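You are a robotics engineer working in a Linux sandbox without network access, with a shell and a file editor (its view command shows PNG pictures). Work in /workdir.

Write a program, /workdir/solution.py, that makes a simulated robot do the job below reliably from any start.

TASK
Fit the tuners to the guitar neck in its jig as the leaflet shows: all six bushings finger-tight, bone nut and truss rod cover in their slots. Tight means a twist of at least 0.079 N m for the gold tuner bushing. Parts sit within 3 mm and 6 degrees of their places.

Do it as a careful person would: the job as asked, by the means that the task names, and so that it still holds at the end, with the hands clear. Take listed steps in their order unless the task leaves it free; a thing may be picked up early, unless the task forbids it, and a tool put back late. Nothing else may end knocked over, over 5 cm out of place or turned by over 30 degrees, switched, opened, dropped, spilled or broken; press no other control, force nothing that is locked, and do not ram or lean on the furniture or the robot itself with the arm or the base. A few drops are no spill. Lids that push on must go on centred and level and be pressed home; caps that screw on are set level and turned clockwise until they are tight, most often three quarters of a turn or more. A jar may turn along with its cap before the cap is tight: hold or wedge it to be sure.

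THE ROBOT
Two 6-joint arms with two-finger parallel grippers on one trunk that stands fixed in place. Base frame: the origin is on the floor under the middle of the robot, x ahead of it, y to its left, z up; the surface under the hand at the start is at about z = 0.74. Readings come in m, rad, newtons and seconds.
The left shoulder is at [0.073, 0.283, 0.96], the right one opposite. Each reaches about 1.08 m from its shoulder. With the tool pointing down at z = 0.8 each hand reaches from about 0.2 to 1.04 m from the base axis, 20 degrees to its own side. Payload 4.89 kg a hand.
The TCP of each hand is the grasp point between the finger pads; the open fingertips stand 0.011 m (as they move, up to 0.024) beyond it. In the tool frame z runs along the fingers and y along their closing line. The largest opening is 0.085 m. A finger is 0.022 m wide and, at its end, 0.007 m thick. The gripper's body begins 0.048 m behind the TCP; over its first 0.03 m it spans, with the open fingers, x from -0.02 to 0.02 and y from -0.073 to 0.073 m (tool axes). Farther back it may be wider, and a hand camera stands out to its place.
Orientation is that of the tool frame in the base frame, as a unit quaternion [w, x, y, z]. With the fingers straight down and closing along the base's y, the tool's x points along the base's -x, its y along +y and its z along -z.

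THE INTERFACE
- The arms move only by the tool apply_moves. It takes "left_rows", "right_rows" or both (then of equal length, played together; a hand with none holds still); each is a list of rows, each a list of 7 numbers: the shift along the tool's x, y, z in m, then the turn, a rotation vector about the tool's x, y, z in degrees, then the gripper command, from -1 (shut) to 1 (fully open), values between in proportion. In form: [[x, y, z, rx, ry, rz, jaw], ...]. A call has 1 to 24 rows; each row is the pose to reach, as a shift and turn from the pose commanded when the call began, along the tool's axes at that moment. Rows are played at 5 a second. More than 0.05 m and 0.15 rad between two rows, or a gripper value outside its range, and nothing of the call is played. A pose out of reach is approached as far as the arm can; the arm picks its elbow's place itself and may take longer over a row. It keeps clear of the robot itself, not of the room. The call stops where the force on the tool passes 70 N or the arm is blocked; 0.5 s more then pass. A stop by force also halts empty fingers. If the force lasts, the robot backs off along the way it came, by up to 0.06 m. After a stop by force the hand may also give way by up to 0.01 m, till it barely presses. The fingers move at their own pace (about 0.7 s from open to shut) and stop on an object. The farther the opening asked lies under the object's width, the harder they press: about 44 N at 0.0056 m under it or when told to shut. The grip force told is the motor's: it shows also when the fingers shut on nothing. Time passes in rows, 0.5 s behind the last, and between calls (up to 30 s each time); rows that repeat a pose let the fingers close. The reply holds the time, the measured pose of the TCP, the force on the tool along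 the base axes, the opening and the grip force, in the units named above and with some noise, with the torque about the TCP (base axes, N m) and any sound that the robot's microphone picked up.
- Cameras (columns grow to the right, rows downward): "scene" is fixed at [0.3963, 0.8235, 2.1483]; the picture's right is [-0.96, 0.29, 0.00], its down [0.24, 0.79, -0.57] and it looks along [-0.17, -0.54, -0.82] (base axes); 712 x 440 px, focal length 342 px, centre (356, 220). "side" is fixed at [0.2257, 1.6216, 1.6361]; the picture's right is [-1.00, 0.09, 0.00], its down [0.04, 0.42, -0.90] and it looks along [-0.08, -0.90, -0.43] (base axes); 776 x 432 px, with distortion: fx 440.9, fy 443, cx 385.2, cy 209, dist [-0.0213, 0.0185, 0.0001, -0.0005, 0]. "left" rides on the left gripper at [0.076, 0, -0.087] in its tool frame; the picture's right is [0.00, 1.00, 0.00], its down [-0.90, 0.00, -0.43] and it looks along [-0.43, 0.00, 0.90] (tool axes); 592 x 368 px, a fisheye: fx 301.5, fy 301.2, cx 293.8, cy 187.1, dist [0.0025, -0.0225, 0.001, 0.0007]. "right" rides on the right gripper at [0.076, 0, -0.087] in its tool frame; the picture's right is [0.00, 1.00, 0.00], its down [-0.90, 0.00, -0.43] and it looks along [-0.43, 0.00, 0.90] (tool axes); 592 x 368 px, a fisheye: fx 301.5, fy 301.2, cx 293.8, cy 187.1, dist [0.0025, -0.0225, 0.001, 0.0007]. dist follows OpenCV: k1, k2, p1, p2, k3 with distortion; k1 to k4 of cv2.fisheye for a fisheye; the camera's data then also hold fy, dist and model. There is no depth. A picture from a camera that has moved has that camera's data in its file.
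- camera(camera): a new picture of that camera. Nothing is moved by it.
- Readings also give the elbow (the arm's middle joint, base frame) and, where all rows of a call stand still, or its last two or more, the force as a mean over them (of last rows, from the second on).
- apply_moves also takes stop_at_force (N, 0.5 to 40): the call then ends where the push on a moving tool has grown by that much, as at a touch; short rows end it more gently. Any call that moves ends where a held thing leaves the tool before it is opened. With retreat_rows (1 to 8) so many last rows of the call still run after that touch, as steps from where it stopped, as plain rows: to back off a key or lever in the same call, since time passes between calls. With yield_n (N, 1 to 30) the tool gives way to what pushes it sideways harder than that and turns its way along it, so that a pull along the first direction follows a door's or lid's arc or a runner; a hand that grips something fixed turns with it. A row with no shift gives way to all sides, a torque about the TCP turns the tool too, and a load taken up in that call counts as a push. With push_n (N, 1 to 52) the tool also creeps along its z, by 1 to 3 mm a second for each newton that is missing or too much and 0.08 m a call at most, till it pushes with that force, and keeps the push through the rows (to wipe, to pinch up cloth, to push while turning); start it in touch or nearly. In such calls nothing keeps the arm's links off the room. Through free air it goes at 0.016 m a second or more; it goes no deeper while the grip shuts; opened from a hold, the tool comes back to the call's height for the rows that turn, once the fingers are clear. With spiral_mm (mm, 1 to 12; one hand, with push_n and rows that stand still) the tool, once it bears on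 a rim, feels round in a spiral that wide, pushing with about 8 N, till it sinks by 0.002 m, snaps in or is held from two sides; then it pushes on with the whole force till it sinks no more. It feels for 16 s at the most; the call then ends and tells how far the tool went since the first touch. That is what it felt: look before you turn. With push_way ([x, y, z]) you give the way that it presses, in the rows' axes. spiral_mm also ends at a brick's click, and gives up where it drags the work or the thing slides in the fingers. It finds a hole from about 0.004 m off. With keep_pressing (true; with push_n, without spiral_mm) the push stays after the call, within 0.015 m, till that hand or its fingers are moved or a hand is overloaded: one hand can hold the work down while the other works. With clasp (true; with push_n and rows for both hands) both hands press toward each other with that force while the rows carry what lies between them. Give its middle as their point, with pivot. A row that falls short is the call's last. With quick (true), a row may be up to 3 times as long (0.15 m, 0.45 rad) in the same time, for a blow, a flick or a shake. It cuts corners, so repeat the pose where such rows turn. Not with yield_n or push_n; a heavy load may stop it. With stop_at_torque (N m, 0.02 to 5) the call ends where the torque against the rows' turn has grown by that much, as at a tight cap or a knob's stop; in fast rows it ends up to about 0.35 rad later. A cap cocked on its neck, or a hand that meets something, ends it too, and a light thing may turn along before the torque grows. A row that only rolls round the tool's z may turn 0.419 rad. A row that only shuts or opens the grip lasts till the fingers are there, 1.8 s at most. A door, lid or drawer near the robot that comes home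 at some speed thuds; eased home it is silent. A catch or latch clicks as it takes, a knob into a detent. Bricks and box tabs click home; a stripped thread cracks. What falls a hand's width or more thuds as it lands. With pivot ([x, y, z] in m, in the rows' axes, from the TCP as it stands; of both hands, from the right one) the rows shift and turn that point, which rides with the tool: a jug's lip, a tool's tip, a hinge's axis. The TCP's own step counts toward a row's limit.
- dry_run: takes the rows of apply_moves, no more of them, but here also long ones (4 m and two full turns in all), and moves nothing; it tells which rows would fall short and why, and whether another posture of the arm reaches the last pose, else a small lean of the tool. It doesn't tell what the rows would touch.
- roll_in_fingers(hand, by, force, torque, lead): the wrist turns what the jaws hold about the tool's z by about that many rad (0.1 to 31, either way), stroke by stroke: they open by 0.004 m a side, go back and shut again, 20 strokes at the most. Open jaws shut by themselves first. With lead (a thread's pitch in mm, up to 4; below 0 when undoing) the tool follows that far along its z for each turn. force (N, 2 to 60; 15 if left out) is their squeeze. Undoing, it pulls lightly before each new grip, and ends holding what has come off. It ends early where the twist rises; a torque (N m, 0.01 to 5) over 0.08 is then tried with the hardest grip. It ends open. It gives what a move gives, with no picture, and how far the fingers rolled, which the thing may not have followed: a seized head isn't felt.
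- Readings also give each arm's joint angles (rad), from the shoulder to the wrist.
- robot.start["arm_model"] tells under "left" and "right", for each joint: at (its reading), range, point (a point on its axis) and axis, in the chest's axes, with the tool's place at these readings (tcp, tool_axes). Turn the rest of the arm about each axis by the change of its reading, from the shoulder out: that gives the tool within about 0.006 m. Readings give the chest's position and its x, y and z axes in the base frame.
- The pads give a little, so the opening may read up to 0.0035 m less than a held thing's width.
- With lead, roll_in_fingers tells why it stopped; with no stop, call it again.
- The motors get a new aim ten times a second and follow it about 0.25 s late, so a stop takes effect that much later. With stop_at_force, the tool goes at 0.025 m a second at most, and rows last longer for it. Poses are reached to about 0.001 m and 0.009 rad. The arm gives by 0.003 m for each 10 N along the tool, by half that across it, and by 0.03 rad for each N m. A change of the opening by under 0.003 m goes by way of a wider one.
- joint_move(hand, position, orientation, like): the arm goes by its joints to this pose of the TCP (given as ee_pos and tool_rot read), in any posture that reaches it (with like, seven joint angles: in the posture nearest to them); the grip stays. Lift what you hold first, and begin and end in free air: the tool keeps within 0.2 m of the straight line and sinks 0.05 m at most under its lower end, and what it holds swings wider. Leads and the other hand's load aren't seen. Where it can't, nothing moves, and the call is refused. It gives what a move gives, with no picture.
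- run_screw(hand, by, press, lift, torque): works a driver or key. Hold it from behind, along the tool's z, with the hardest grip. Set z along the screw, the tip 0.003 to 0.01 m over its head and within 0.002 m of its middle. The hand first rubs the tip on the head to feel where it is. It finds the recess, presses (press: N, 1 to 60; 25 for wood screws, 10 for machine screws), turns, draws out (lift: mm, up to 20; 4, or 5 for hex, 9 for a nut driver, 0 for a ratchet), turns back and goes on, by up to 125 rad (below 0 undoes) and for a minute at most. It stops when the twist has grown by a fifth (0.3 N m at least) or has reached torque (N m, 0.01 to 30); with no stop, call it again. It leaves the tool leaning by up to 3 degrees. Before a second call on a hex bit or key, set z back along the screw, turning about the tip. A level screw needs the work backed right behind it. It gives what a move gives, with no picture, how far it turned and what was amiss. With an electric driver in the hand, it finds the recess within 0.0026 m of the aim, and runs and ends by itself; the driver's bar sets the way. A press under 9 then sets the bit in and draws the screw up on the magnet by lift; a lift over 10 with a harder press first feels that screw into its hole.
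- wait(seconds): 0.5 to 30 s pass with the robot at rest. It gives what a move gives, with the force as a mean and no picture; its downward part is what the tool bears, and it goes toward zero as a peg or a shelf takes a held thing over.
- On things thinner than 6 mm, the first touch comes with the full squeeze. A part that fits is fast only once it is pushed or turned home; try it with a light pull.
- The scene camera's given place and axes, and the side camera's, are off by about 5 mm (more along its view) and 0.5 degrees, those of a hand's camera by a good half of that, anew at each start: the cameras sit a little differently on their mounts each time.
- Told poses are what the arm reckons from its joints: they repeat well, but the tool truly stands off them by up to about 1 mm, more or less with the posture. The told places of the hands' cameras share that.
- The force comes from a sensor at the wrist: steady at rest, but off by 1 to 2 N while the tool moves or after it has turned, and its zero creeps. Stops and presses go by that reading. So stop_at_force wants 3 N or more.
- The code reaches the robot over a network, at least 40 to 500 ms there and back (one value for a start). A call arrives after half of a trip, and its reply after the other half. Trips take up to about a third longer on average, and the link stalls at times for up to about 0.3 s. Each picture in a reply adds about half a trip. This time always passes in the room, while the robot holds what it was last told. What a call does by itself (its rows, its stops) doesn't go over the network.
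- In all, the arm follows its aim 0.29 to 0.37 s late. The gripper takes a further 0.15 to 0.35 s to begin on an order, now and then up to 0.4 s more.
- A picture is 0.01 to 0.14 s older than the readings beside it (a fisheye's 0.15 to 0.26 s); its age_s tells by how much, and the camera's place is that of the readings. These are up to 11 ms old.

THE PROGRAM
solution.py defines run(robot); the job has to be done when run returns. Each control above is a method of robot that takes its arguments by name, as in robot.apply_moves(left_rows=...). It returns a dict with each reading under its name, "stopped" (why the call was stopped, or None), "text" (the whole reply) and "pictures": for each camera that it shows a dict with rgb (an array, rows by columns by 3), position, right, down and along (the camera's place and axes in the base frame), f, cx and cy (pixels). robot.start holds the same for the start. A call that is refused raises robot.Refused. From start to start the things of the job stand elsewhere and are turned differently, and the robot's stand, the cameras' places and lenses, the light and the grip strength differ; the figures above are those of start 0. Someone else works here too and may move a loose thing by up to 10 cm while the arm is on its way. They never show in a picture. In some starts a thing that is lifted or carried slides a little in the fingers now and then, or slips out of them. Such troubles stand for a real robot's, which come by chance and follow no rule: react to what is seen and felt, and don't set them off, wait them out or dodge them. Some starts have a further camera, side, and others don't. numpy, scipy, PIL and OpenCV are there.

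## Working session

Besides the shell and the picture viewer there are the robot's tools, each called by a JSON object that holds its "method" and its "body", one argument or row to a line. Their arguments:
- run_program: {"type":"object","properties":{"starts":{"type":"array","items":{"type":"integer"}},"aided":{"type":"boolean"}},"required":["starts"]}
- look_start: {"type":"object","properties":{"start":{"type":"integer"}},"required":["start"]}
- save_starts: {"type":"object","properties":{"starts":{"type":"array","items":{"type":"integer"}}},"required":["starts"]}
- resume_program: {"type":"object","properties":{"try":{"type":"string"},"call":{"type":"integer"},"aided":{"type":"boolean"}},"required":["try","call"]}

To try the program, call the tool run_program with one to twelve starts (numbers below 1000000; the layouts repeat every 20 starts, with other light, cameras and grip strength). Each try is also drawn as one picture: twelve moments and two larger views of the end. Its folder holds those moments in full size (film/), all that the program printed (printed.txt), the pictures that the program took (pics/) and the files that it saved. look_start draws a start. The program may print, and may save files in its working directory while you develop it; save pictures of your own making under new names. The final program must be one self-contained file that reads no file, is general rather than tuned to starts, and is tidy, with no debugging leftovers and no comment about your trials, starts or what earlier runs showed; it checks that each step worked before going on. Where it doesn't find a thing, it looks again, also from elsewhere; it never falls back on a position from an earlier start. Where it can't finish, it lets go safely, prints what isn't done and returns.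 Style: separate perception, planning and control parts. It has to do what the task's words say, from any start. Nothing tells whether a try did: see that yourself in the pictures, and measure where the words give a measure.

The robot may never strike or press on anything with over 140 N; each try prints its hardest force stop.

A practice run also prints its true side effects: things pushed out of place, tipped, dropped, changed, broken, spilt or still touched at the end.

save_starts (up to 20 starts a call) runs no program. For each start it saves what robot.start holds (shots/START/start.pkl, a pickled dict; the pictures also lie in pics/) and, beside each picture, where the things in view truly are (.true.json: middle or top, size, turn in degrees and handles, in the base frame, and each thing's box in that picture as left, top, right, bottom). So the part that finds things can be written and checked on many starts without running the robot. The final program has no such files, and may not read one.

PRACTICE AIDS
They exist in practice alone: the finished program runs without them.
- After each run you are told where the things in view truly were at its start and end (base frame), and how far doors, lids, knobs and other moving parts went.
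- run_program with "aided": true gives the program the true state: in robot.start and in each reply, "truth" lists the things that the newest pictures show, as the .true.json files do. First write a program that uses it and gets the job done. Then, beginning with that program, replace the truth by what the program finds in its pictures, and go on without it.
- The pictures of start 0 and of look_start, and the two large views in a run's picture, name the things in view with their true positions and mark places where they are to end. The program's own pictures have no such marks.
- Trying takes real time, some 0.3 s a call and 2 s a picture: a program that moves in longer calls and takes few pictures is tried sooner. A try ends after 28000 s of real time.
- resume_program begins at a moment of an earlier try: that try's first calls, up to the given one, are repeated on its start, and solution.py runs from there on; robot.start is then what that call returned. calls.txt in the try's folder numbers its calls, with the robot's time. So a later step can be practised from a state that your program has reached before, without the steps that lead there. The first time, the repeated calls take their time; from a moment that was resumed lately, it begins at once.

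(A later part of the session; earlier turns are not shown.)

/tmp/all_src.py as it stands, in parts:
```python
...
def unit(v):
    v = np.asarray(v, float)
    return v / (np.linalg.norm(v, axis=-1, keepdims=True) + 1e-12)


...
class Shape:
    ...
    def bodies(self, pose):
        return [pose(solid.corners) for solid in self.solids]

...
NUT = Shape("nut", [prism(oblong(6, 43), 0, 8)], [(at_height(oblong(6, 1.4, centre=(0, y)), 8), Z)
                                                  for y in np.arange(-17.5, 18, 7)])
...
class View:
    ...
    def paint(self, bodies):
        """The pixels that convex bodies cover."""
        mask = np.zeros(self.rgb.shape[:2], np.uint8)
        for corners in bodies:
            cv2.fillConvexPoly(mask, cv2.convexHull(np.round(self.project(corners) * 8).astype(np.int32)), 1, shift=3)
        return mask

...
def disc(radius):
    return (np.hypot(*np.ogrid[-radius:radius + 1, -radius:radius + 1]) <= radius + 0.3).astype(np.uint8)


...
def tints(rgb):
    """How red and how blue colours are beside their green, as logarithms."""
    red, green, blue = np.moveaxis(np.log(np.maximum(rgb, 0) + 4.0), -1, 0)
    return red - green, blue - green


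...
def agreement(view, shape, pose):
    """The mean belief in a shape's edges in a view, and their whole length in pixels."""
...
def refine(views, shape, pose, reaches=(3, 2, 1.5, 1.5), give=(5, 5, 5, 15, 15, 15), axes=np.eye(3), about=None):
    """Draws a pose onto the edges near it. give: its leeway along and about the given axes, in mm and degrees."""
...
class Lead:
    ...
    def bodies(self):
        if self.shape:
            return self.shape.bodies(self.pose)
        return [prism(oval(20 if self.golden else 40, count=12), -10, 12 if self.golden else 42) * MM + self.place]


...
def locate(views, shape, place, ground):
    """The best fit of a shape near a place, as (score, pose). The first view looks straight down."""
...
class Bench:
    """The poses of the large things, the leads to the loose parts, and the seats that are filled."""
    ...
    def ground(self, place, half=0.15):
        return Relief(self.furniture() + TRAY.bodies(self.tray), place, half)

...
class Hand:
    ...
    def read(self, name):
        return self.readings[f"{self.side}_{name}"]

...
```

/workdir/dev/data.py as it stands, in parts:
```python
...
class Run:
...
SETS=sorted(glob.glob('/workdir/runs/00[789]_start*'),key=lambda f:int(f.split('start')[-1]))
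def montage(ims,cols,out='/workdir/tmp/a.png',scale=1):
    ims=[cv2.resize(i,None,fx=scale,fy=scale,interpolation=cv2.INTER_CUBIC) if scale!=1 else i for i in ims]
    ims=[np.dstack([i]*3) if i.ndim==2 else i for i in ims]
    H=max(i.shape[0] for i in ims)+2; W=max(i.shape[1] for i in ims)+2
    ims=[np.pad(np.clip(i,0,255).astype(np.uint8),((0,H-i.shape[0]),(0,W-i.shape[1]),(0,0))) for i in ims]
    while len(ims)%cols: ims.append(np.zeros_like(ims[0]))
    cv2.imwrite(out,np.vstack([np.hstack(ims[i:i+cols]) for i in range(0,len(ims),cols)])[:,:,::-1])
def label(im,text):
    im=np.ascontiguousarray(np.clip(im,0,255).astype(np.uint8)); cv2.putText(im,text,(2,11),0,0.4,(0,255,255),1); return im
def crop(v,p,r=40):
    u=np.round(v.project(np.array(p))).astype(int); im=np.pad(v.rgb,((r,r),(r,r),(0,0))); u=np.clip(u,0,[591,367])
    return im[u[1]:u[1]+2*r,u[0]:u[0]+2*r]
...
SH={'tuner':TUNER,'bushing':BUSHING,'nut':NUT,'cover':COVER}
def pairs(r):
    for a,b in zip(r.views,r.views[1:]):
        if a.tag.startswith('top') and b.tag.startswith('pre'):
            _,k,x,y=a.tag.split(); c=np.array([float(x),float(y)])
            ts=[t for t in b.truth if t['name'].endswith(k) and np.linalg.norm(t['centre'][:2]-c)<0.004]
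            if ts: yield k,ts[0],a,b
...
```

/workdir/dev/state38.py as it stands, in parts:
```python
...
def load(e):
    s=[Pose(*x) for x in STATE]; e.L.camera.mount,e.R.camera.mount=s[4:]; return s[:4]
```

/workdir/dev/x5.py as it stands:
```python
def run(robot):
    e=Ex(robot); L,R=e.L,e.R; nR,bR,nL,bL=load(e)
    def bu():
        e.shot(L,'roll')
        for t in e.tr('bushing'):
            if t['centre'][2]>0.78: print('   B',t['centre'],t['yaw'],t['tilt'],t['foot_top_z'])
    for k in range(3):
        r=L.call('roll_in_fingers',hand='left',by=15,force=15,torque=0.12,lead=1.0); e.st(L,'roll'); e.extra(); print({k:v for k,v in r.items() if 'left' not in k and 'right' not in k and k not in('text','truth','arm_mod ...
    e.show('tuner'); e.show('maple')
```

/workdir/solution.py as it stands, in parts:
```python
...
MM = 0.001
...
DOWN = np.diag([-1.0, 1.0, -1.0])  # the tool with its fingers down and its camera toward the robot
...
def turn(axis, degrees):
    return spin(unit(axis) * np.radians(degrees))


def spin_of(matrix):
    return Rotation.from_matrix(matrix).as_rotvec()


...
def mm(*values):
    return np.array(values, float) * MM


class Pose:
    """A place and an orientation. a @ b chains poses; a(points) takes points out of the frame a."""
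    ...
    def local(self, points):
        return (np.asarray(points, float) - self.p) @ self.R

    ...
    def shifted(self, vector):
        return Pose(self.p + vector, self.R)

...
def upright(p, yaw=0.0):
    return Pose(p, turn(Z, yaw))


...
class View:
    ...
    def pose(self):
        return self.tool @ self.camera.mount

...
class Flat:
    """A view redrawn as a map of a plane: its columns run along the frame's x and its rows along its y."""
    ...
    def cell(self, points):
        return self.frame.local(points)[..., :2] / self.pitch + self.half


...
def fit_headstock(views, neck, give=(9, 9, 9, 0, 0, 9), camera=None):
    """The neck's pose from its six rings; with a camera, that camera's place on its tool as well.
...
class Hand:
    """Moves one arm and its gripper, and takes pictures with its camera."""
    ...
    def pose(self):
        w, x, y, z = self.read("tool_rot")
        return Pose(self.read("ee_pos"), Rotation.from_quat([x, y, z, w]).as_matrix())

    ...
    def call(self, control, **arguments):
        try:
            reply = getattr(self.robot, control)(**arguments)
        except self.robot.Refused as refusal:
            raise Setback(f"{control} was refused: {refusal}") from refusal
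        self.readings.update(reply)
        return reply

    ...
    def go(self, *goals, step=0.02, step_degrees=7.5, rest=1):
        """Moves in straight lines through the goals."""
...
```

```bash
cd /workdir; awk '($1>=460 && $1<=680) || ($1>=900 && $1<=941) || ($1>=382 && $1<=397)' runs/020_start38/trace.txt | grep ' \. ' | grep -v camera | cut -c1-330; python - <<'EOF'
import json,glob
for f in ['shots/38/pics/000_scene.true.json']+glob.glob('start0/pics/*.json')[:0]:
    try:
        d=json.load(open(f))
        print(json.dumps(d)[:1500])
    except Exception as e: print(e)
EOF
ls shots/ shots/*/pics | head -40
```

```text
  382.3 #242       . apply_moves right 2  p [ 0.6534 -0.2763  0.8365] F [-0.1, -0.4, -5.2] o 0.0477 
  387.5 #243     . apply_moves right 24 {'stop_at_force': 4} p [ 0.6519 -0.2761  0.8061] F [-0.3, 0.1, -4.6] o 0.0477 stopped in row 23 (right hand): the force on the tool changed by as much as was asked; the commanded pose now lies on the row's line, as far along as the tool got
  389.9 #244       . apply_moves left 8 {'quick': True} p [ 0.6614 -0.0206  0.8815] F [-6.4, -5.0, -0.3] o 0.0851 
  392.4 #246       . apply_moves left 8 {'quick': True} p [ 0.6621 -0.0017  0.8891] F [-1.3, -1.0, -1.3] o 0.0851 
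  394.5 #248       . apply_moves right 2  p [ 0.6524 -0.2764  0.8066] F [0.1, 0.0, -0.2] o 0.0800 
  396.2 #249       . apply_moves right 5  p [ 0.6524 -0.2763  0.841 ] F [0.0, 0.0, -0.5] o 0.0800 
  460.9 #288         . apply_moves left 9 {'quick': True} p [ 0.6891 -0.0416  0.8775] F [2.8, 3.1, -0.6] o 0.0195 
  463.7 #290       . apply_moves left 9 {'quick': True} p [ 0.6725 -0.0597  0.8777] F [-4.1, -1.8, -0.1] o 0.0195 
  466.5 #292       . apply_moves left 9 {'quick': True} p [ 0.6888 -0.0411  0.8788] F [2.3, 3.2, 0.2] o 0.0195 
  469.3 #294       . apply_moves left 6 {'quick': True} p [ 0.6727 -0.0436  0.8481] F [-0.2, 0.6, -0.3] o 0.0221 
  470.5 #295       . apply_moves left 2  p [ 0.6727 -0.0436  0.8481] F [-0.3, 0.9, -0.6] o 0.0221 
  471.6 #296       . apply_moves left 2  p [ 0.6732 -0.045   0.8482] F [-0.5, 1.2, -0.2] o 0.0221 
  472.8 #297       . apply_moves left 2  p [ 0.6726 -0.0433  0.8484] F [-0.6, 0.7, 0.1] o 0.0221 
  475.7 #298       . apply_moves left 11 {'stop_at_force': 5} p [ 0.6732 -0.0426  0.828 ] F [0.1, -0.7, -0.1] o 0.0221 
  476.9 #299       . apply_moves left 2  p [ 0.6729 -0.0446  0.8284] F [-0.4, 0.1, 0.5] o 0.0221 
  478.0 #300       . apply_moves left 2  p [ 0.6729 -0.0433  0.8285] F [-0.2, -0.7, -0.8] o 0.0221 
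  479.1 #301       . apply_moves left 2  p [ 0.673  -0.0431  0.8285] F [0.9, 0.3, -0.2] o 0.0221 
  543.3 #302     . roll_in_fingers left 0 {'hand': 'left', 'by': 30.0, 'force': 15, 'torque': 0.16, 'lead': 1.0} p [ 0.6717 -0.0431  0.8257] F [-4.9, -5.1, 0.4] o 0.0218  fingers rolled: 18.326
  603.6 #303     . roll_in_fingers left 0 {'hand': 'left', 'by': 13.699111843077517, 'force': 15, 'torque': 0.16, 'lead': 1.0} p [ 0.6722 -0.0438  0.8244] F [-1.4, -1.3, 0.1] o 0.0218  fingers rolled: 13.701
  604.7 #304       . apply_moves left 2  p [ 0.6722 -0.0438  0.8245] F [-1.5, -1.4, -0.1] o 0.0218 
  606.5 #305       . apply_moves left 5  p [ 0.6717 -0.0441  0.8591] F [-1.4, -1.6, -0.1] o 0.0218 
  608.2 #306       . apply_moves left 5 {'quick': True} p [ 0.6731 -0.06    0.8725] F [-3.4, -3.0, -1.4] o 0.0218 
  611.0 #308       . apply_moves left 9 {'quick': True} p [ 0.6886 -0.0413  0.8714] F [3.1, 2.2, -1.0] o 0.0218 
  613.2 #310       . apply_moves left 6 {'quick': True} p [ 0.6723 -0.0435  0.8441] F [1.1, 1.2, 0.0] o 0.0218 
  614.4 #311       . apply_moves left 2  p [ 0.6722 -0.0436  0.8441] F [1.4, 0.6, -0.3] o 0.0218 
  615.5 #312       . apply_moves left 2  p [ 0.6724 -0.0437  0.843 ] F [1.7, 1.0, 0.9] o 0.0218 
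  616.6 #313       . apply_moves left 2  p [ 0.6722 -0.044   0.8442] F [0.8, 1.0, 0.1] o 0.0218 
  619.6 #314       . apply_moves left 11 {'stop_at_force': 5} p [ 0.6718 -0.0438  0.8246] F [0.6, 0.4, 0.2] o 0.0218 
  620.7 #315       . apply_moves left 2  p [ 0.6723 -0.0438  0.8236] F [0.3, 0.2, 0.2] o 0.0218 
  621.9 #316       . apply_moves left 2  p [ 0.6721 -0.0429  0.8235] F [0.9, 0.1, -0.6] o 0.0218 
  623.0 #317       . apply_moves left 2  p [ 0.6725 -0.0441  0.8249] F [-0.1, 0.2, 0.6] o 0.0218 
  659.3 #318     . roll_in_fingers left 0 {'hand': 'left', 'by': 15.797903449554088, 'force': 15, 'torque': 0.16, 'lead': 1.0} p [ 0.6721 -0.0434  0.8237] F [-0.3, -0.8, 0.4] o 0.0211 the twist at the wrist rose to the torque asked for fingers rolled: 6.65
  671.6 #319     . roll_in_fingers left 0 {'hand': 'left', 'by': 1.0, 'force': 15, 'torque': 0.16, 'lead': 1.0} p [ 0.6721 -0.0435  0.8237] F [-1.6, -0.8, 0.0] o 0.0192 the twist at the wrist rose to the torque asked for fingers rolled: 0.017
  673.4 #320       . apply_moves left 2  p [ 0.6721 -0.0435  0.8237] F [-1.5, -1.3, -0.1] o 0.0221 
  675.2 #321       . apply_moves left 5  p [ 0.6718 -0.0434  0.8588] F [-0.7, -1.9, -0.4] o 0.0221 
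  677.1 #322       . apply_moves left 6 {'quick': True} p [ 0.673  -0.0598  0.8724] F [-4.3, -4.0, -0.7] o 0.0221 
  679.8 #324       . apply_moves left 9 {'quick': True} p [ 0.6888 -0.0412  0.8718] F [2.1, 0.7, -1.1] o 0.0221 
  900.6 #468       . apply_moves left 2  p [0.4639 0.2236 0.7828] F [0.3, -0.1, -0.2] o 0.0061 
  902.0 #469       . apply_moves left 3  p [0.4635 0.2238 0.803 ] F [0.2, 0.0, -1.4] o 0.0061 
  905.1 #470       . apply_moves left 12 {'quick': True} p [ 0.6533 -0.1062  0.8582] F [-4.7, -4.3, -0.6] o 0.0061 
  906.7 #472         . apply_moves left 3  p [ 0.6531 -0.1071  0.8447] F [-4.5, -4.0, 0.5] o 0.0061 
  907.8 #473         . apply_moves left 2  p [ 0.6519 -0.1074  0.8449] F [-4.3, -4.1, -0.2] o 0.0061 
  909.8 #474         . apply_moves left 2  p [ 0.6531 -0.1073  0.8439] F [-4.6, -3.9, -0.3] o 0.0061 
  912.5 #475         . apply_moves left 15 {'stop_at_force': 4} p [ 0.6533 -0.1075  0.836 ] F [-0.2, -0.3, 1.6] o 0.0061 stopped in row 10 (left hand): the force on the tool changed by as much as was asked; the commanded pose now lies on the row's line, as far along as the tool got
  923.8 #476         . apply_moves left 2 {'push_n': 8, 'spiral_mm': np.float64(3.0)} p [ 0.6518 -0.1042  0.8315] F [-1.2, -2.8, 2.0] o 0.0061 stopped in row 2 (left hand): it sank and bears again, or is held from two sides; the commanded pose is now the measured one
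  926.2 #477         . apply_moves left 2  p [ 0.6518 -0.1042  0.8315] F [0.0, -0.4, 0.5] o 0.0141 
  928.0 #478         . apply_moves left 5  p [ 0.6525 -0.1043  0.8674] F [-0.5, 0.1, -0.4] o 0.0141 
  929.5 #479         . apply_moves left 2  p [ 0.6523 -0.1035  0.8671] F [0.2, 0.3, 0.0] o 0.0000 
  930.9 #480         . apply_moves left 3  p [ 0.6519 -0.1071  0.84  ] F [0.6, -0.7, 0.1] o 0.0000 
  933.9 #481         . apply_moves left 13 {'stop_at_force': 8} p [ 0.6522 -0.1072  0.8333] F [-0.5, 0.9, 1.7] o 0.0000 stopped in row 12 (left hand): the force on the tool changed by as much as was asked; the commanded pose now lies on the row's line, as far along as the tool got
  935.2 #482         . apply_moves left 3  p [ 0.6521 -0.1068  0.8675] F [-0.7, 0.0, -0.2] o 0.0000 
  937.8 #483         . apply_moves left 9 {'quick': True} p [ 0.6506 -0.1233  0.8781] F [-5.2, -4.3, -0.8] o 0.0000 
  940.5 #485         . apply_moves left 9 {'quick': True} p [ 0.6681 -0.1057  0.877 ] F [0.4, 0.8, -1.4] o 0.0000 
[Errno 2] No such file or directory: 'shots/38/pics/000_scene.true.json'
shots/:
0
1
10
11
12
13
14
15
16
17
18
19
2
3
4
5
6
7
8
9

shots/0/pics:
000_left.json
000_left.png
000_left.true.json
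000_right.json
000_right.png
000_right.true.json
000_scene.json
000_scene.png
000_scene.true.json
000_side.json
000_side.png
000_side.true.json

shots/1/pics:
000_left.json
000_left.png
000_left.true.json
```

```bash
cd /workdir; python - <<'EOF'
import json,glob
d=json.load(open('shots/18/pics/000_scene.true.json'))
for t in (d if isinstance(d,list) else d.get('things',d)): 
    if any(k in json.dumps(t) for k in('nut','cover','neck','jig','place')): print(json.dumps(t)[:400])
EOF
cat start0/pics/000_scene.json | head -c 600; grep -n "text" -r dev/x5.py | head; cat runs/01[5-8]*/printed.txt | cut -c1-400 | head -60
```

```text
{"name": "maple guitar neck", "centre": [0.49, -0.256, 0.776], "size": [0.642, 0.075, 0.025], "yaw": -90.0, "tilt": 0, "foot_top_z": [0.764, 0.789], "box": [190, 182, 221, 289]}
{"name": "slotted bone nut", "centre": [0.464, 0.223, 0.758], "size": [0.006, 0.043, 0.009], "yaw": 0.0, "tilt": 0, "foot_top_z": [0.754, 0.763]}
{"name": "cream truss rod cover", "centre": [0.468, 0.118, 0.755], "size": [0.038, 0.024, 0.01], "yaw": -141.0, "tilt": 0, "foot_top_z": [0.75, 0.76], "box": [199, 297, 208, 304]}
{"name": "tuner jig", "centre": [0.65, -0.262, 0.768], "size": [0.67, 0.124, 0.056], "yaw": -90.0, "tilt": 0, "foot_top_z": [0.74, 0.796], "box": [143, 182, 197, 299]}
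{"position": [0.3963, 0.8235, 2.1483], "right": [-0.9564, 0.2919, 0.0], "down": [0.2407, 0.7885, -0.566], "along": [-0.1652, -0.5414, -0.8244], "f": 342.3, "cx": 356.0, "cy": 220.0, "age_s": 0.033}8:        r=L.call('roll_in_fingers',hand='left',by=15,force=15,torque=0.12,lead=1.0); e.st(L,'roll'); e.extra(); print({k:v for k,v in r.items() if 'left' not in k and 'right' not in k and k not in('text','truth','arm_model','chest axes')}); bu()
roll call 1 t 338.8 p [ 0.6721 -0.044   0.8272] F [-6.7, -5.8, 0.9] T [0.9, -1.03, -0.06] o 0.0218 ff 0.1 
   >> fingers rolled: 3.142
   >> strokes: 2
   B [0.67, -0.044, 0.804] -60.0 0 [0.798, 0.809]
['stopped', 'text', 'time', 'chest position', 'chest axes', 'taken', 'truth', 'pictures', 'arm_model', 'fingers rolled', 'strokes']
roll call 3 t 356.1 p [ 0.671  -0.0435  0.827 ] F [-7.0, -5.6, 0.1] T [0.86, -1.05, -0.08] o 0.0218 ff 0.0 
   >> fingers rolled: 3.142
   >> strokes: 2
   B [0.671, -0.044, 0.803] 120.0 0 [0.798, 0.809]
roll call 5 t 373.7 p [ 0.6712 -0.0431  0.8263] F [-7.3, -6.4, 1.1] T [0.97, -1.11, -0.07] o 0.0218 ff 0.1 
   >> fingers rolled: 3.142
   >> strokes: 2
   B [0.671, -0.044, 0.803] -60.0 0 [0.797, 0.808]
roll call 7 t 391.4 p [ 0.6717 -0.0431  0.8259] F [-6.8, -5.9, 0.9] T [0.9, -1.04, -0.07] o 0.0218 ff 0.0 
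   >> fingers rolled: 3.142
   >> strokes: 2
   B [0.671, -0.044, 0.802] 120.0 0 [0.797, 0.808]
roll call 9 t 408.7 p [ 0.6715 -0.0432  0.8255] F [-6.0, -5.1, 1.1] T [0.78, -0.93, -0.06] o 0.0218 ff 0.0 
   >> fingers rolled: 3.142
   >> strokes: 2
   B [0.671, -0.044, 0.802] -59.0 0 [0.796, 0.807]
roll call 11 t 426.1 p [ 0.6717 -0.0435  0.8252] F [-6.1, -5.7, 1.6] T [0.86, -0.94, -0.06] o 0.0218 ff 0.0 
   >> fingers rolled: 3.142
   >> strokes: 2
   B [0.671, -0.044, 0.801] 121.0 0 [0.796, 0.807]
roll call 13 t 443.7 p [ 0.6716 -0.0432  0.8247] F [-5.9, -5.8, 0.9] T [0.9, -0.89, -0.07] o 0.0218 ff 0.0 
   >> fingers rolled: 3.142
   >> strokes: 2
   B [0.671, -0.044, 0.801] -59.0 0 [0.795, 0.806]
roll call 15 t 461.0 p [ 0.6716 -0.0432  0.8241] F [-5.8, -5.6, 0.6] T [0.85, -0.89, -0.07] o 0.0218 ff 0.1 
   >> fingers rolled: 3.142
   >> strokes: 2
   B [0.671, -0.044, 0.8] 122.0 0 [0.795, 0.806]
roll call 17 t 478.3 p [ 0.6717 -0.0434  0.8236] F [-6.7, -6.0, 1.2] T [0.93, -1.04, -0.08] o 0.0218 ff 0.0 
   >> fingers rolled: 3.142
   >> strokes: 2
   B [0.671, -0.044, 0.8] -58.0 0 [0.794, 0.805]
   T tuner [0.684, -0.045, 0.789] 86.0 0 [0.769, 0.809]
   T tuner [0.616, -0.044, 0.789] -89.0 0 [0.769, 0.809]
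   T tuner [0.684, -0.006, 0.789] 90.0 0 [0.769, 0.809]
   T tuner [0.616, -0.006, 0.789] -91.0 0 [0.769, 0.809]
   T tuner [0.684, 0.032, 0.789] 90.0 0 [0.769, 0.809]
   T tuner [0.616, 0.032, 0.789] -90.0 0 [0.769, 0.809]
roll call 1 t 535.2 p [ 0.6716 -0.0434  0.8221] F [-2.1, -2.3, 0.0] T [0.36, -0.32, -0.03] o 0.0211 ff 0.0 the twist at the wrist rose to the torque asked for
   >> fingers rolled: 9.791
   >> strokes: 6
   >> stopped: the twist at the wrist rose to the torque asked for
{'stopped': 'the twist at the wrist rose to the torque asked for', 'time': 535.2, 'chest position': [0.0, 0.0001, 0.96], 'fingers rolled': 9.791, 'strokes': 6, 'pictures': {}}
   B [0.671, -0.044, 0.798] 98.0 0 [0.793, 0.804]
roll call 3 t 547.6 p [ 0.6716 -0.0435  0.8221] F [-3.1, -2.2, 0.5] T [0.35, -0.47, -0.03] o 0.0192 ff 0.0 the twist at the wrist rose to the torque asked for
   >> fingers rolled: 0.017
   >> strokes: 2
   >> stopped: the twist at the wrist rose to the torque asked for
{'stopped': 'the twist at the wrist rose to the torque asked for', 'time': 547.6, 'chest position': [0.0, 0.0001, 0.96], 'fingers rolled': 0.017, 'strokes': 2, 'pictures': {}}
   B [0.671, -0.044, 0.798] 96.0 0 [0.793, 0.804]
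roll call 5 t 560.3 p [ 0.6717 -0.0435  0.8221] F [-3.8, -2.5, 0.6] T [0.4, -0.57, -0.03] o 0.0192 ff 0.0 the twist at the wrist rose to the torque asked for
   >> fingers rolled: 0.017
   >> strokes: 2
   >> stopped: the twist at the wrist rose to the torque asked for
{'stopped': 'the twist at the wrist rose to the torque asked for', 'time': 560.3, 'chest position': [0.0, 0.0001, 0.96], 'fingers rolled': 0.017, 'strokes': 2, 'pictures': {}}
```

```bash
cd /workdir; cat > /tmp/a.py <<'EOF'
exec(open('/workdir/dev/data.py').read())
r=Run('/workdir/runs/020_start38')
vs=[v for v in r.views if 'insert' in v.tag][-6:]
ims=[]
for v in vs: 
    print(v.tag, v.d['call']); ims.append(crop(v,[0.651,-0.097,0.803],70))
montage(ims,3,scale=3)
EOF
python /tmp/a.py
```

```text
/fit/insert/check_hold 471
/fit/insert/inspect 484
/fit/insert/inspect 486
/fit/insert/check_hold 521
/fit/insert/inspect 533
/fit/insert/inspect 535
```

View /workdir/tmp/a.png

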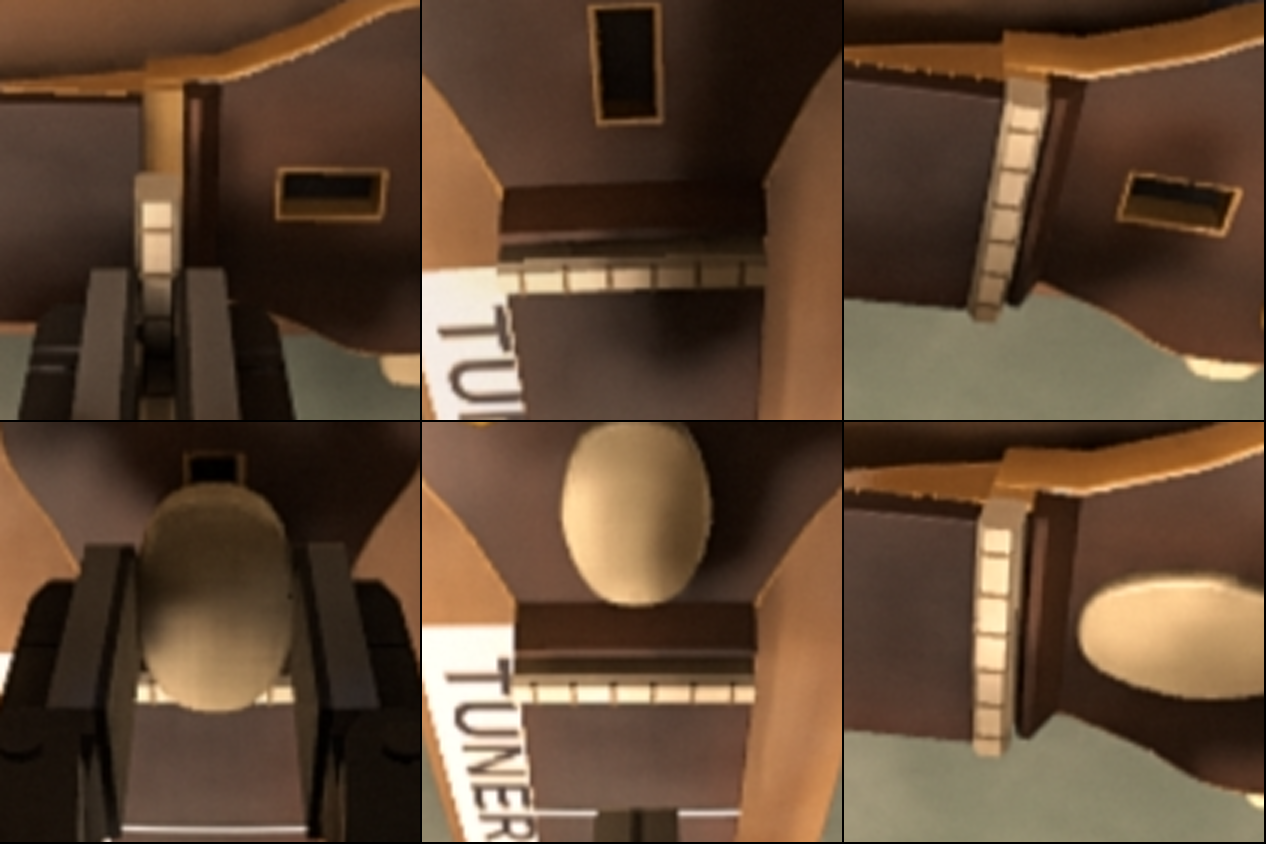

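View /workdir/start0/pics/000_right.png

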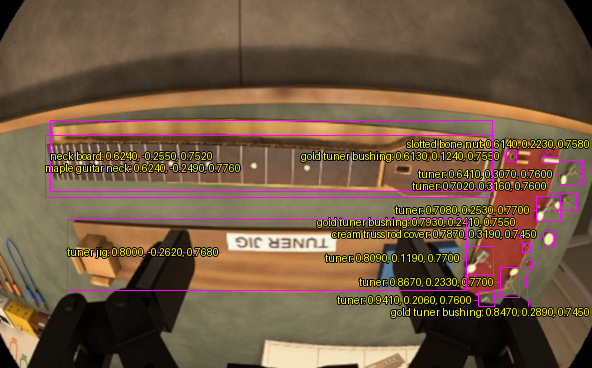

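```bash
cd /workdir; cat > /tmp/x8.py <<'EOF'
def run(robot):
    rd=dict(robot.start); L=Hand(robot,'left',rd); rng=np.random.default_rng(0)
    L.go(Pose([0.65,0.05,0.9],turn(Z,30)@DOWN),step=0.05,step_degrees=16,rest=2)
    G=Pose([0.66,0.04,0.88],turn(Z,40)@DOWN)
    def rep(tag,G):
        p=L.pose; print(tag,((p.p-G.p)/MM).round(1),np.degrees(spin_of(p.R@G.R.T)).round(2))
    def raw(shift=np.zeros(3),rot=np.zeros(3),n=2):
        R=L.pose.R; L.call('apply_moves',left_rows=[[*(R.T@shift),*(R.T@rot),1.0]]*n)
    L.go(G); rep('arrive',G)
    for i in range(4): raw(); rep('zero',G)
    for i in range(2): raw(n=8); rep('zero8',G)
    for i in range(6): raw(G.p-L.pose.p); rep('pos',G)
    for i in range(6): raw(G.p-L.pose.p,np.degrees(spin_of(G.R@L.pose.R.T))); rep('full',G)
    for k in range(3):
        G=G.shifted(rng.normal(size=3)*0.012); L.go(G); rep('arrive',G)
        for i in range(4): raw(G.p-L.pose.p); rep('  pos',G)
    G=L.pose
    for i in range(8): raw(-Z*0.002); G=G.shifted(-Z*0.002); rep('down2',G)
    for i in range(8): raw(Y*0.0003); G=G.shifted(Y*0.0003); rep('y0.3',G)
    for i in range(8): raw(-Y*0.0003); G=G.shifted(-Y*0.0003); rep('-y0.3',G)
EOF
cat src/*.py /tmp/x8.py > solution.py
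cat > /tmp/a.py <<'EOF'
exec(open('/workdir/dev/data.py').read())
r=Run('/workdir/runs/020_start38')
vs=[v for v in r.views if v.side=='left' and v.d['call']>=257 and v.d['call']<=263]
neck=fit_headstock(vs,upright([0.6518,-0.006,0.7955],90.2))
vs+=[v for v in r.views if v.d['call'] in(471,484,486)]
ims=[]
for v in vs:
  for z in (4,10.5):
    f=Flat(v,neck@Pose(mm(-95,0,z)),(0.04,0.05),0.1*MM); im=np.ascontiguousarray((255*(np.clip(f.rgb,0,255)/255)**0.7).astype(np.uint8))
    for x in (-104,-101,-97,-89):
        c=int(f.cell(neck(mm(x,0,z)))[0]); im[::12,c]=(0,255,255); im[1::12,c]=(0,255,255)
    ims.append(label(im,'z%g eye %s'%(z,(neck.local(v.pose.p)/MM).round())))
montage(ims[::2]+ims[1::2],6,scale=0.7)
EOF
python /tmp/a.py
```

```text
(no output)
```

{"method": "run_program", "body": {
  "starts": [38],
  "aided": true
}}

```text
start 38: the program ran to its end; ended at 71 s after 59 calls; force stops 0; side effects: none; picture: runs/021_start38/film.png
truly, at the start (base frame, m): maple guitar neck middle [0.49, -0.256, 0.776], turned -90.0 degrees; tuner middle [0.784, 0.298, 0.76], turned -85.0 degrees; tuner middle [0.562, 0.3, 0.76], turned 82.0 degrees; tuner middle [0.697, 0.256, 0.77], turned -105.0 degrees; tuner middle [0.806, 0.224, 0.76], turned -154.0 degrees; tuner middle [0.507, 0.206, 0.77], turned -121.0 degrees; tuner middle [0.755, 0.094, 0.76], turned 81.0 degrees; slotted bone nut middle [0.464, 0.223, 0.758], turned 0.0 degrees; cream truss rod cover middle [0.468, 0.118, 0.755], turned -141.0 degrees; gold tuner bushing middle [0.518, 0.105, 0.745], turned -96.0 degrees; gold tuner bushing middle [0.817, 0.145, 0.745], turned 50.0 degrees; gold tuner bushing middle [0.651, 0.301, 0.745], turned 130.0 degrees; gold tuner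 bushing middle [0.419, 0.003, 0.745], turned -2.0 degrees; gold tuner bushing middle [0.558, 0.088, 0.745], turned -23.0 degrees; gold tuner bushing middle [0.525, 0.34, 0.745], turned -19.0 degrees; red tuner board middle [0.6, 0.187, 0.749], turned -90.0 degrees
truly, at the end (base frame, m): maple guitar neck middle [0.49, -0.256, 0.776], turned -90.0 degrees; tuner middle [0.784, 0.298, 0.76], turned -85.0 degrees; tuner middle [0.562, 0.3, 0.76], turned 82.0 degrees; tuner middle [0.697, 0.256, 0.77], turned -105.0 degrees; tuner middle [0.806, 0.224, 0.76], turned -154.0 degrees; tuner middle [0.507, 0.206, 0.77], turned -121.0 degrees; tuner middle [0.755, 0.094, 0.76], turned 81.0 degrees; slotted bone nut middle [0.464, 0.223, 0.758], turned 0.0 degrees; cream truss rod cover middle [0.468, 0.118, 0.755], turned -141.0 degrees; gold tuner bushing middle [0.518, 0.105, 0.745], turned -96.0 degrees; gold tuner bushing middle [0.817, 0.145, 0.745], turned 50.0 degrees; gold tuner bushing middle [0.651, 0.301, 0.745], turned 130.0 degrees; gold tuner bushing middle [0.419, 0.003, 0.745], turned -2.0 degrees; gold tuner bushing middle [0.558, 0.088, 0.745], turned -23.0 degrees; gold tuner bushing middle [0.525, 0.34, 0.745], turned -19.0 degrees; red tuner board middle [0.6, 0.187, 0.749], turned -90.0 degrees
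arrive [ 0.1 -0.1 -0.3] [-0.04  0.11 -0.27]
zero [ 0.   0.  -0.2] [ 0.07  0.15 -0.38]
zero [ 0.   0.  -0.2] [ 0.07  0.15 -0.38]
zero [ 0.   0.  -0.2] [ 0.07  0.15 -0.38]
zero [ 0.   0.  -0.2] [ 0.07  0.15 -0.38]
zero8 [ 0.   0.  -0.2] [ 0.07  0.15 -0.38]
zero8 [ 0.   0.  -0.2] [ 0.07  0.15 -0.38]
pos [ 0.   0.  -0.2] [ 0.07  0.15 -0.38]
pos [ 0.   0.  -0.2] [ 0.07  0.15 -0.38]
pos [0.3 0.3 0.8] [ 0.07  0.15 -0.38]
pos [ 0.   0.1 -0.3] [ 0.07  0.15 -0.38]
pos [ 0.   0.1 -0.3] [ 0.07  0.15 -0.38]
pos [ 0.   0.1 -0.3] [ 0.07  0.15 -0.38]
full [-0.1 -0.8  0.8] [0.07 0.15 0.13]
full [ 0.   0.1 -0.1] [ 0.01 -0.36  0.13]
full [ 0.   0.1 -0.1] [0.07 0.15 0.13]
full [0.  0.1 0. ] [0.07 0.15 0.13]
full [-0.1  0.1  0. ] [-0.1  -0.4  -0.38]
full [0.  0.1 0. ] [-0.04  0.11  0.24]
arrive [-0.5 -0.1  0.1] [-0.04  0.11  0.13]
  pos [ 0.6 -0.1 -0.1] [-0.04  0.11  0.24]
  pos [-0.6 -0.2 -0.1] [-0.04  0.11  0.13]
  pos [ 0.5 -0.   0. ] [-0.04  0.11  0.24]
  pos [-0.4 -0.   0. ] [0.07 0.15 0.13]
arrive [-0.5 -0.3 -0.2] [ 0.07  0.15 -0.38]
  pos [ 0.6  0.  -0. ] [-0.04  0.11 -0.27]
  pos [ 0.6  0.  -0. ] [ 0.07  0.15 -0.38]
  pos [-0.6 -0.2 -0.1] [ 0.07  0.15 -0.38]
  pos [-0.6 -0.2 -0.2] [ 0.07  0.15 -0.38]
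arrive [0.7 1.1 0.1] [ 0.01 -0.36  0.13]
  pos [-0.6 -0.6  0.4] [ 0.01 -0.36  0.13]
  pos [0.5 0.2 0.1] [ 0.01 -0.36  0.13]
  pos [0.5 0.2 0.1] [ 0.01 -0.36  0.13]
  pos [-0.4 -0.7  0.5] [ 0.01 -0.36  0.13]
down2 [-0.1  0.1 -0.2] [0. 0. 0.]
down2 [-0.2  0.  -1.1] [0. 0. 0.]
down2 [-0.1 -0.1 -0.9] [0. 0. 0.]
down2 [-0.2  0.1 -1. ] [0. 0. 0.]
down2 [-0.2  0.1 -1. ] [0. 0. 0.]
down2 [-0.1  0.3 -0.9] [0. 0. 0.]
down2 [ 0.   0.  -1.2] [0. 0. 0.]
down2 [-0.3  0.1 -1. ] [0. 0. 0.]
y0.3 [-0.3 -0.2 -1. ] [0. 0. 0.]
y0.3 [ 0.   0.3 -0.7] [0. 0. 0.]
y0.3 [ 0.  -0.  -0.7] [0. 0. 0.]
y0.3 [ 0.  -0.3 -0.7] [0. 0. 0.]
y0.3 [-0.1  0.3 -0.8] [0. 0. 0.]
y0.3 [ 0.  -0.  -0.8] [0. 0. 0.]
y0.3 [ 0.  -0.3 -0.8] [0. 0. 0.]
y0.3 [-0.1 -0.6 -0.8] [0. 0. 0.]
-y0.3 [-0.1 -0.3 -0.8] [0. 0. 0.]
-y0.3 [ 0.  -0.  -0.7] [0. 0. 0.]
-y0.3 [ 0.   0.3 -0.8] [0. 0. 0.]
-y0.3 [ 0.  -0.2 -0.8] [0. 0. 0.]
-y0.3 [ 0.   0.2 -0.7] [0. 0. 0.]
-y0.3 [ 0.   0.5 -0.7] [0. 0. 0.]
-y0.3 [ 0.   0.1 -0.8] [0. 0. 0.]
-y0.3 [ 0.   0.4 -0.7] [0. 0. 0.]
```

View /workdir/tmp/a.png

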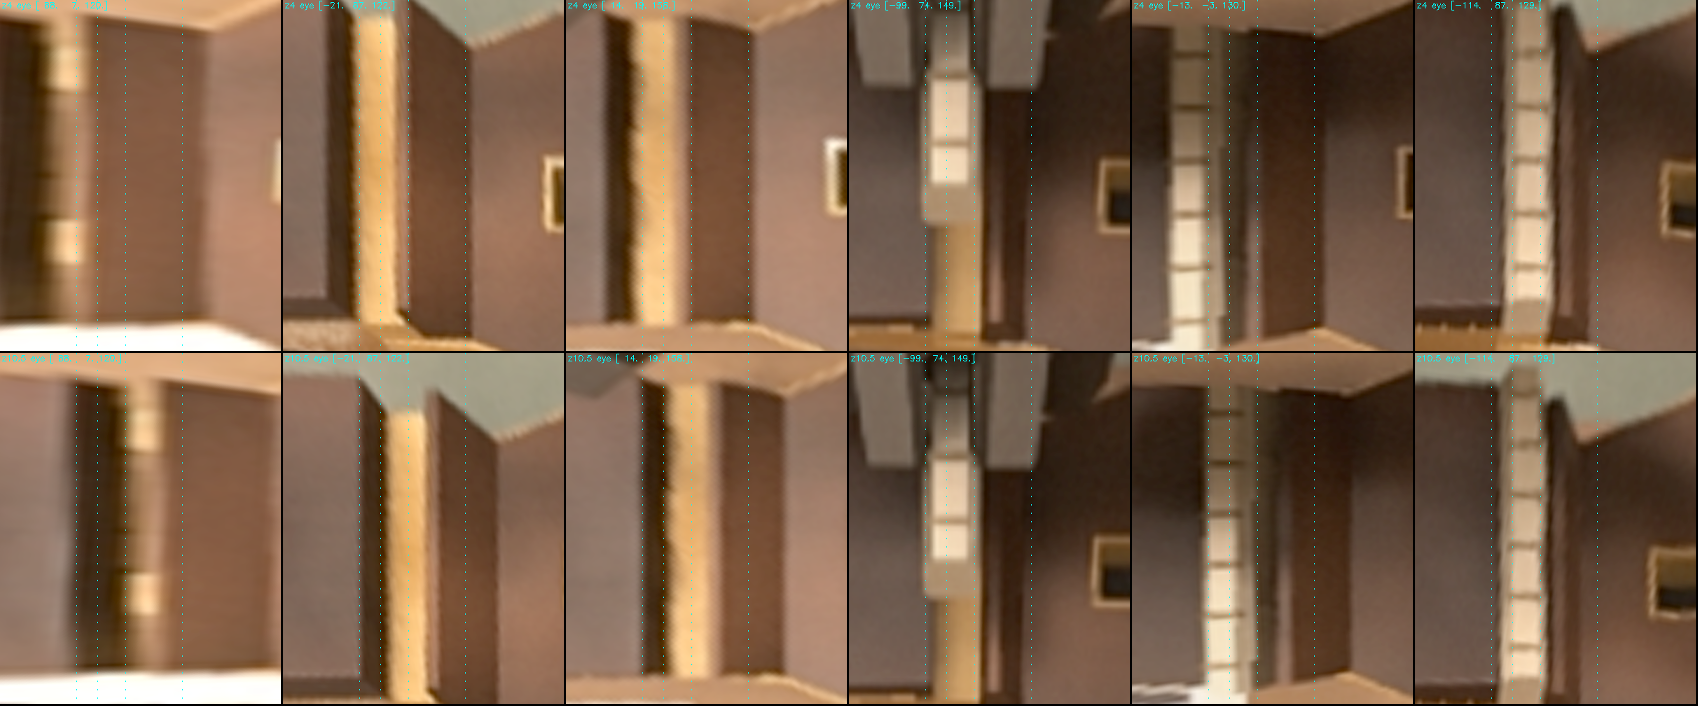

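```bash
cd /workdir; cat > /tmp/a.py <<'EOF'
exec(open('/workdir/dev/data.py').read())
def stats(views,shape,pose):
    means, lengths = np.array([agreement(view, shape, pose) for view in views]).T
    out=[]
    for v in views:
        m=v.paint(shape.bodies(pose)); inner=(cv2.erode(m,disc(1))&v.free)>0; ring=((cv2.dilate(m,disc(7))-cv2.dilate(m,disc(2)))&v.free)>0
        if inner.sum()>10:
            c=v.rgb[inner].astype(float); o=v.rgb[ring].astype(float); t=tints(c)
            out.append([np.median(t[0]),np.median(t[1]),np.log(np.median(c[:,1])/np.median(o[:,1])),np.log(np.median(c[:,1])/np.percentile(o[:,1],80)),np.median(c[:,1])/np.median(v.rgb[...,1])])
    return np.r_[np.average(means,weights=lengths),np.mean(out,0)]
r=Run('/workdir/runs/020_start38')
def V(*calls): return [v for v in r.views if v.d['call'] in calls]
print('true',stats(V(39,41,43),NUT,upright([0.4647,0.2236,0.7539],0.3)))
print('seated',stats(V(484,486),NUT,upright([0.6508,-0.1057,0.800],-90)))
b=Bench(); b.tray=upright([0.6007,0.1883,0.75],0.2); b.jig=upright([0.65,-0.0048,0.7735],90)
for calls,pl in [((39,41,43),[0.4734,0.1597,0.756]),((97,99,101),[0.4505,0.1521,0.753]),((265,267,269),[0.6852,0.2624,0.756])]:
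    pl=np.array(pl); vs=sorted(V(*calls),key=lambda v:-unit(v.pose.p-pl)[2]); s,p=locate(vs,NUT,pl,b.ground(pl)); print('false',round(s),stats(vs,NUT,p))
S={'nut':[],'cover':[],'tuner':[]}
for f in SETS:
    r=Run(f); n=0
    for k,t,a,bb in pairs(r):
        if k in S and (k!='tuner' or n<2):
            n+=k=='tuner'
            if t['tilt']<3 and k!='tuner':
                sh=SH[k]; p=upright(np.array(t['centre']),t['yaw']); p=p.shifted(-sh.middle[2]*Z); p=refine([a,bb],sh,p); S[k].append(stats([a,bb],sh,p))
for k,v in S.items():
    if v: v=np.array(v); print(k,len(v),'\n',v.min(0),'\n',np.median(v,0),'\n',v.max(0))
EOF
python /tmp/a.py
```

```text
true [ 0.572  0.241 -0.305  1.695  1.283  2.061]
seated [ 0.517  0.267 -0.357  0.761 -0.017  0.983]
false 113 [ 0.58   0.985 -0.226 -1.109 -1.251  0.772]
false 82 [ 0.429  1.063 -0.252 -1.137 -1.384  0.383]
false 62 [ 0.446  0.321 -0.507 -0.121 -0.527  0.973]
nut 20 
 [ 0.551  0.06  -0.301  1.302  0.978  1.803] 
 [ 0.621  0.206 -0.28   1.455  1.12   2.132] 
 [ 0.717  0.252 -0.22   1.543  1.244  2.459]
cover 18 
 [ 0.565  0.021 -0.375  0.738  0.481  2.129] 
 [ 0.593  0.16  -0.317  0.844  0.708  2.727] 
 [ 0.621  0.232 -0.24   1.923  1.674  3.294]
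```

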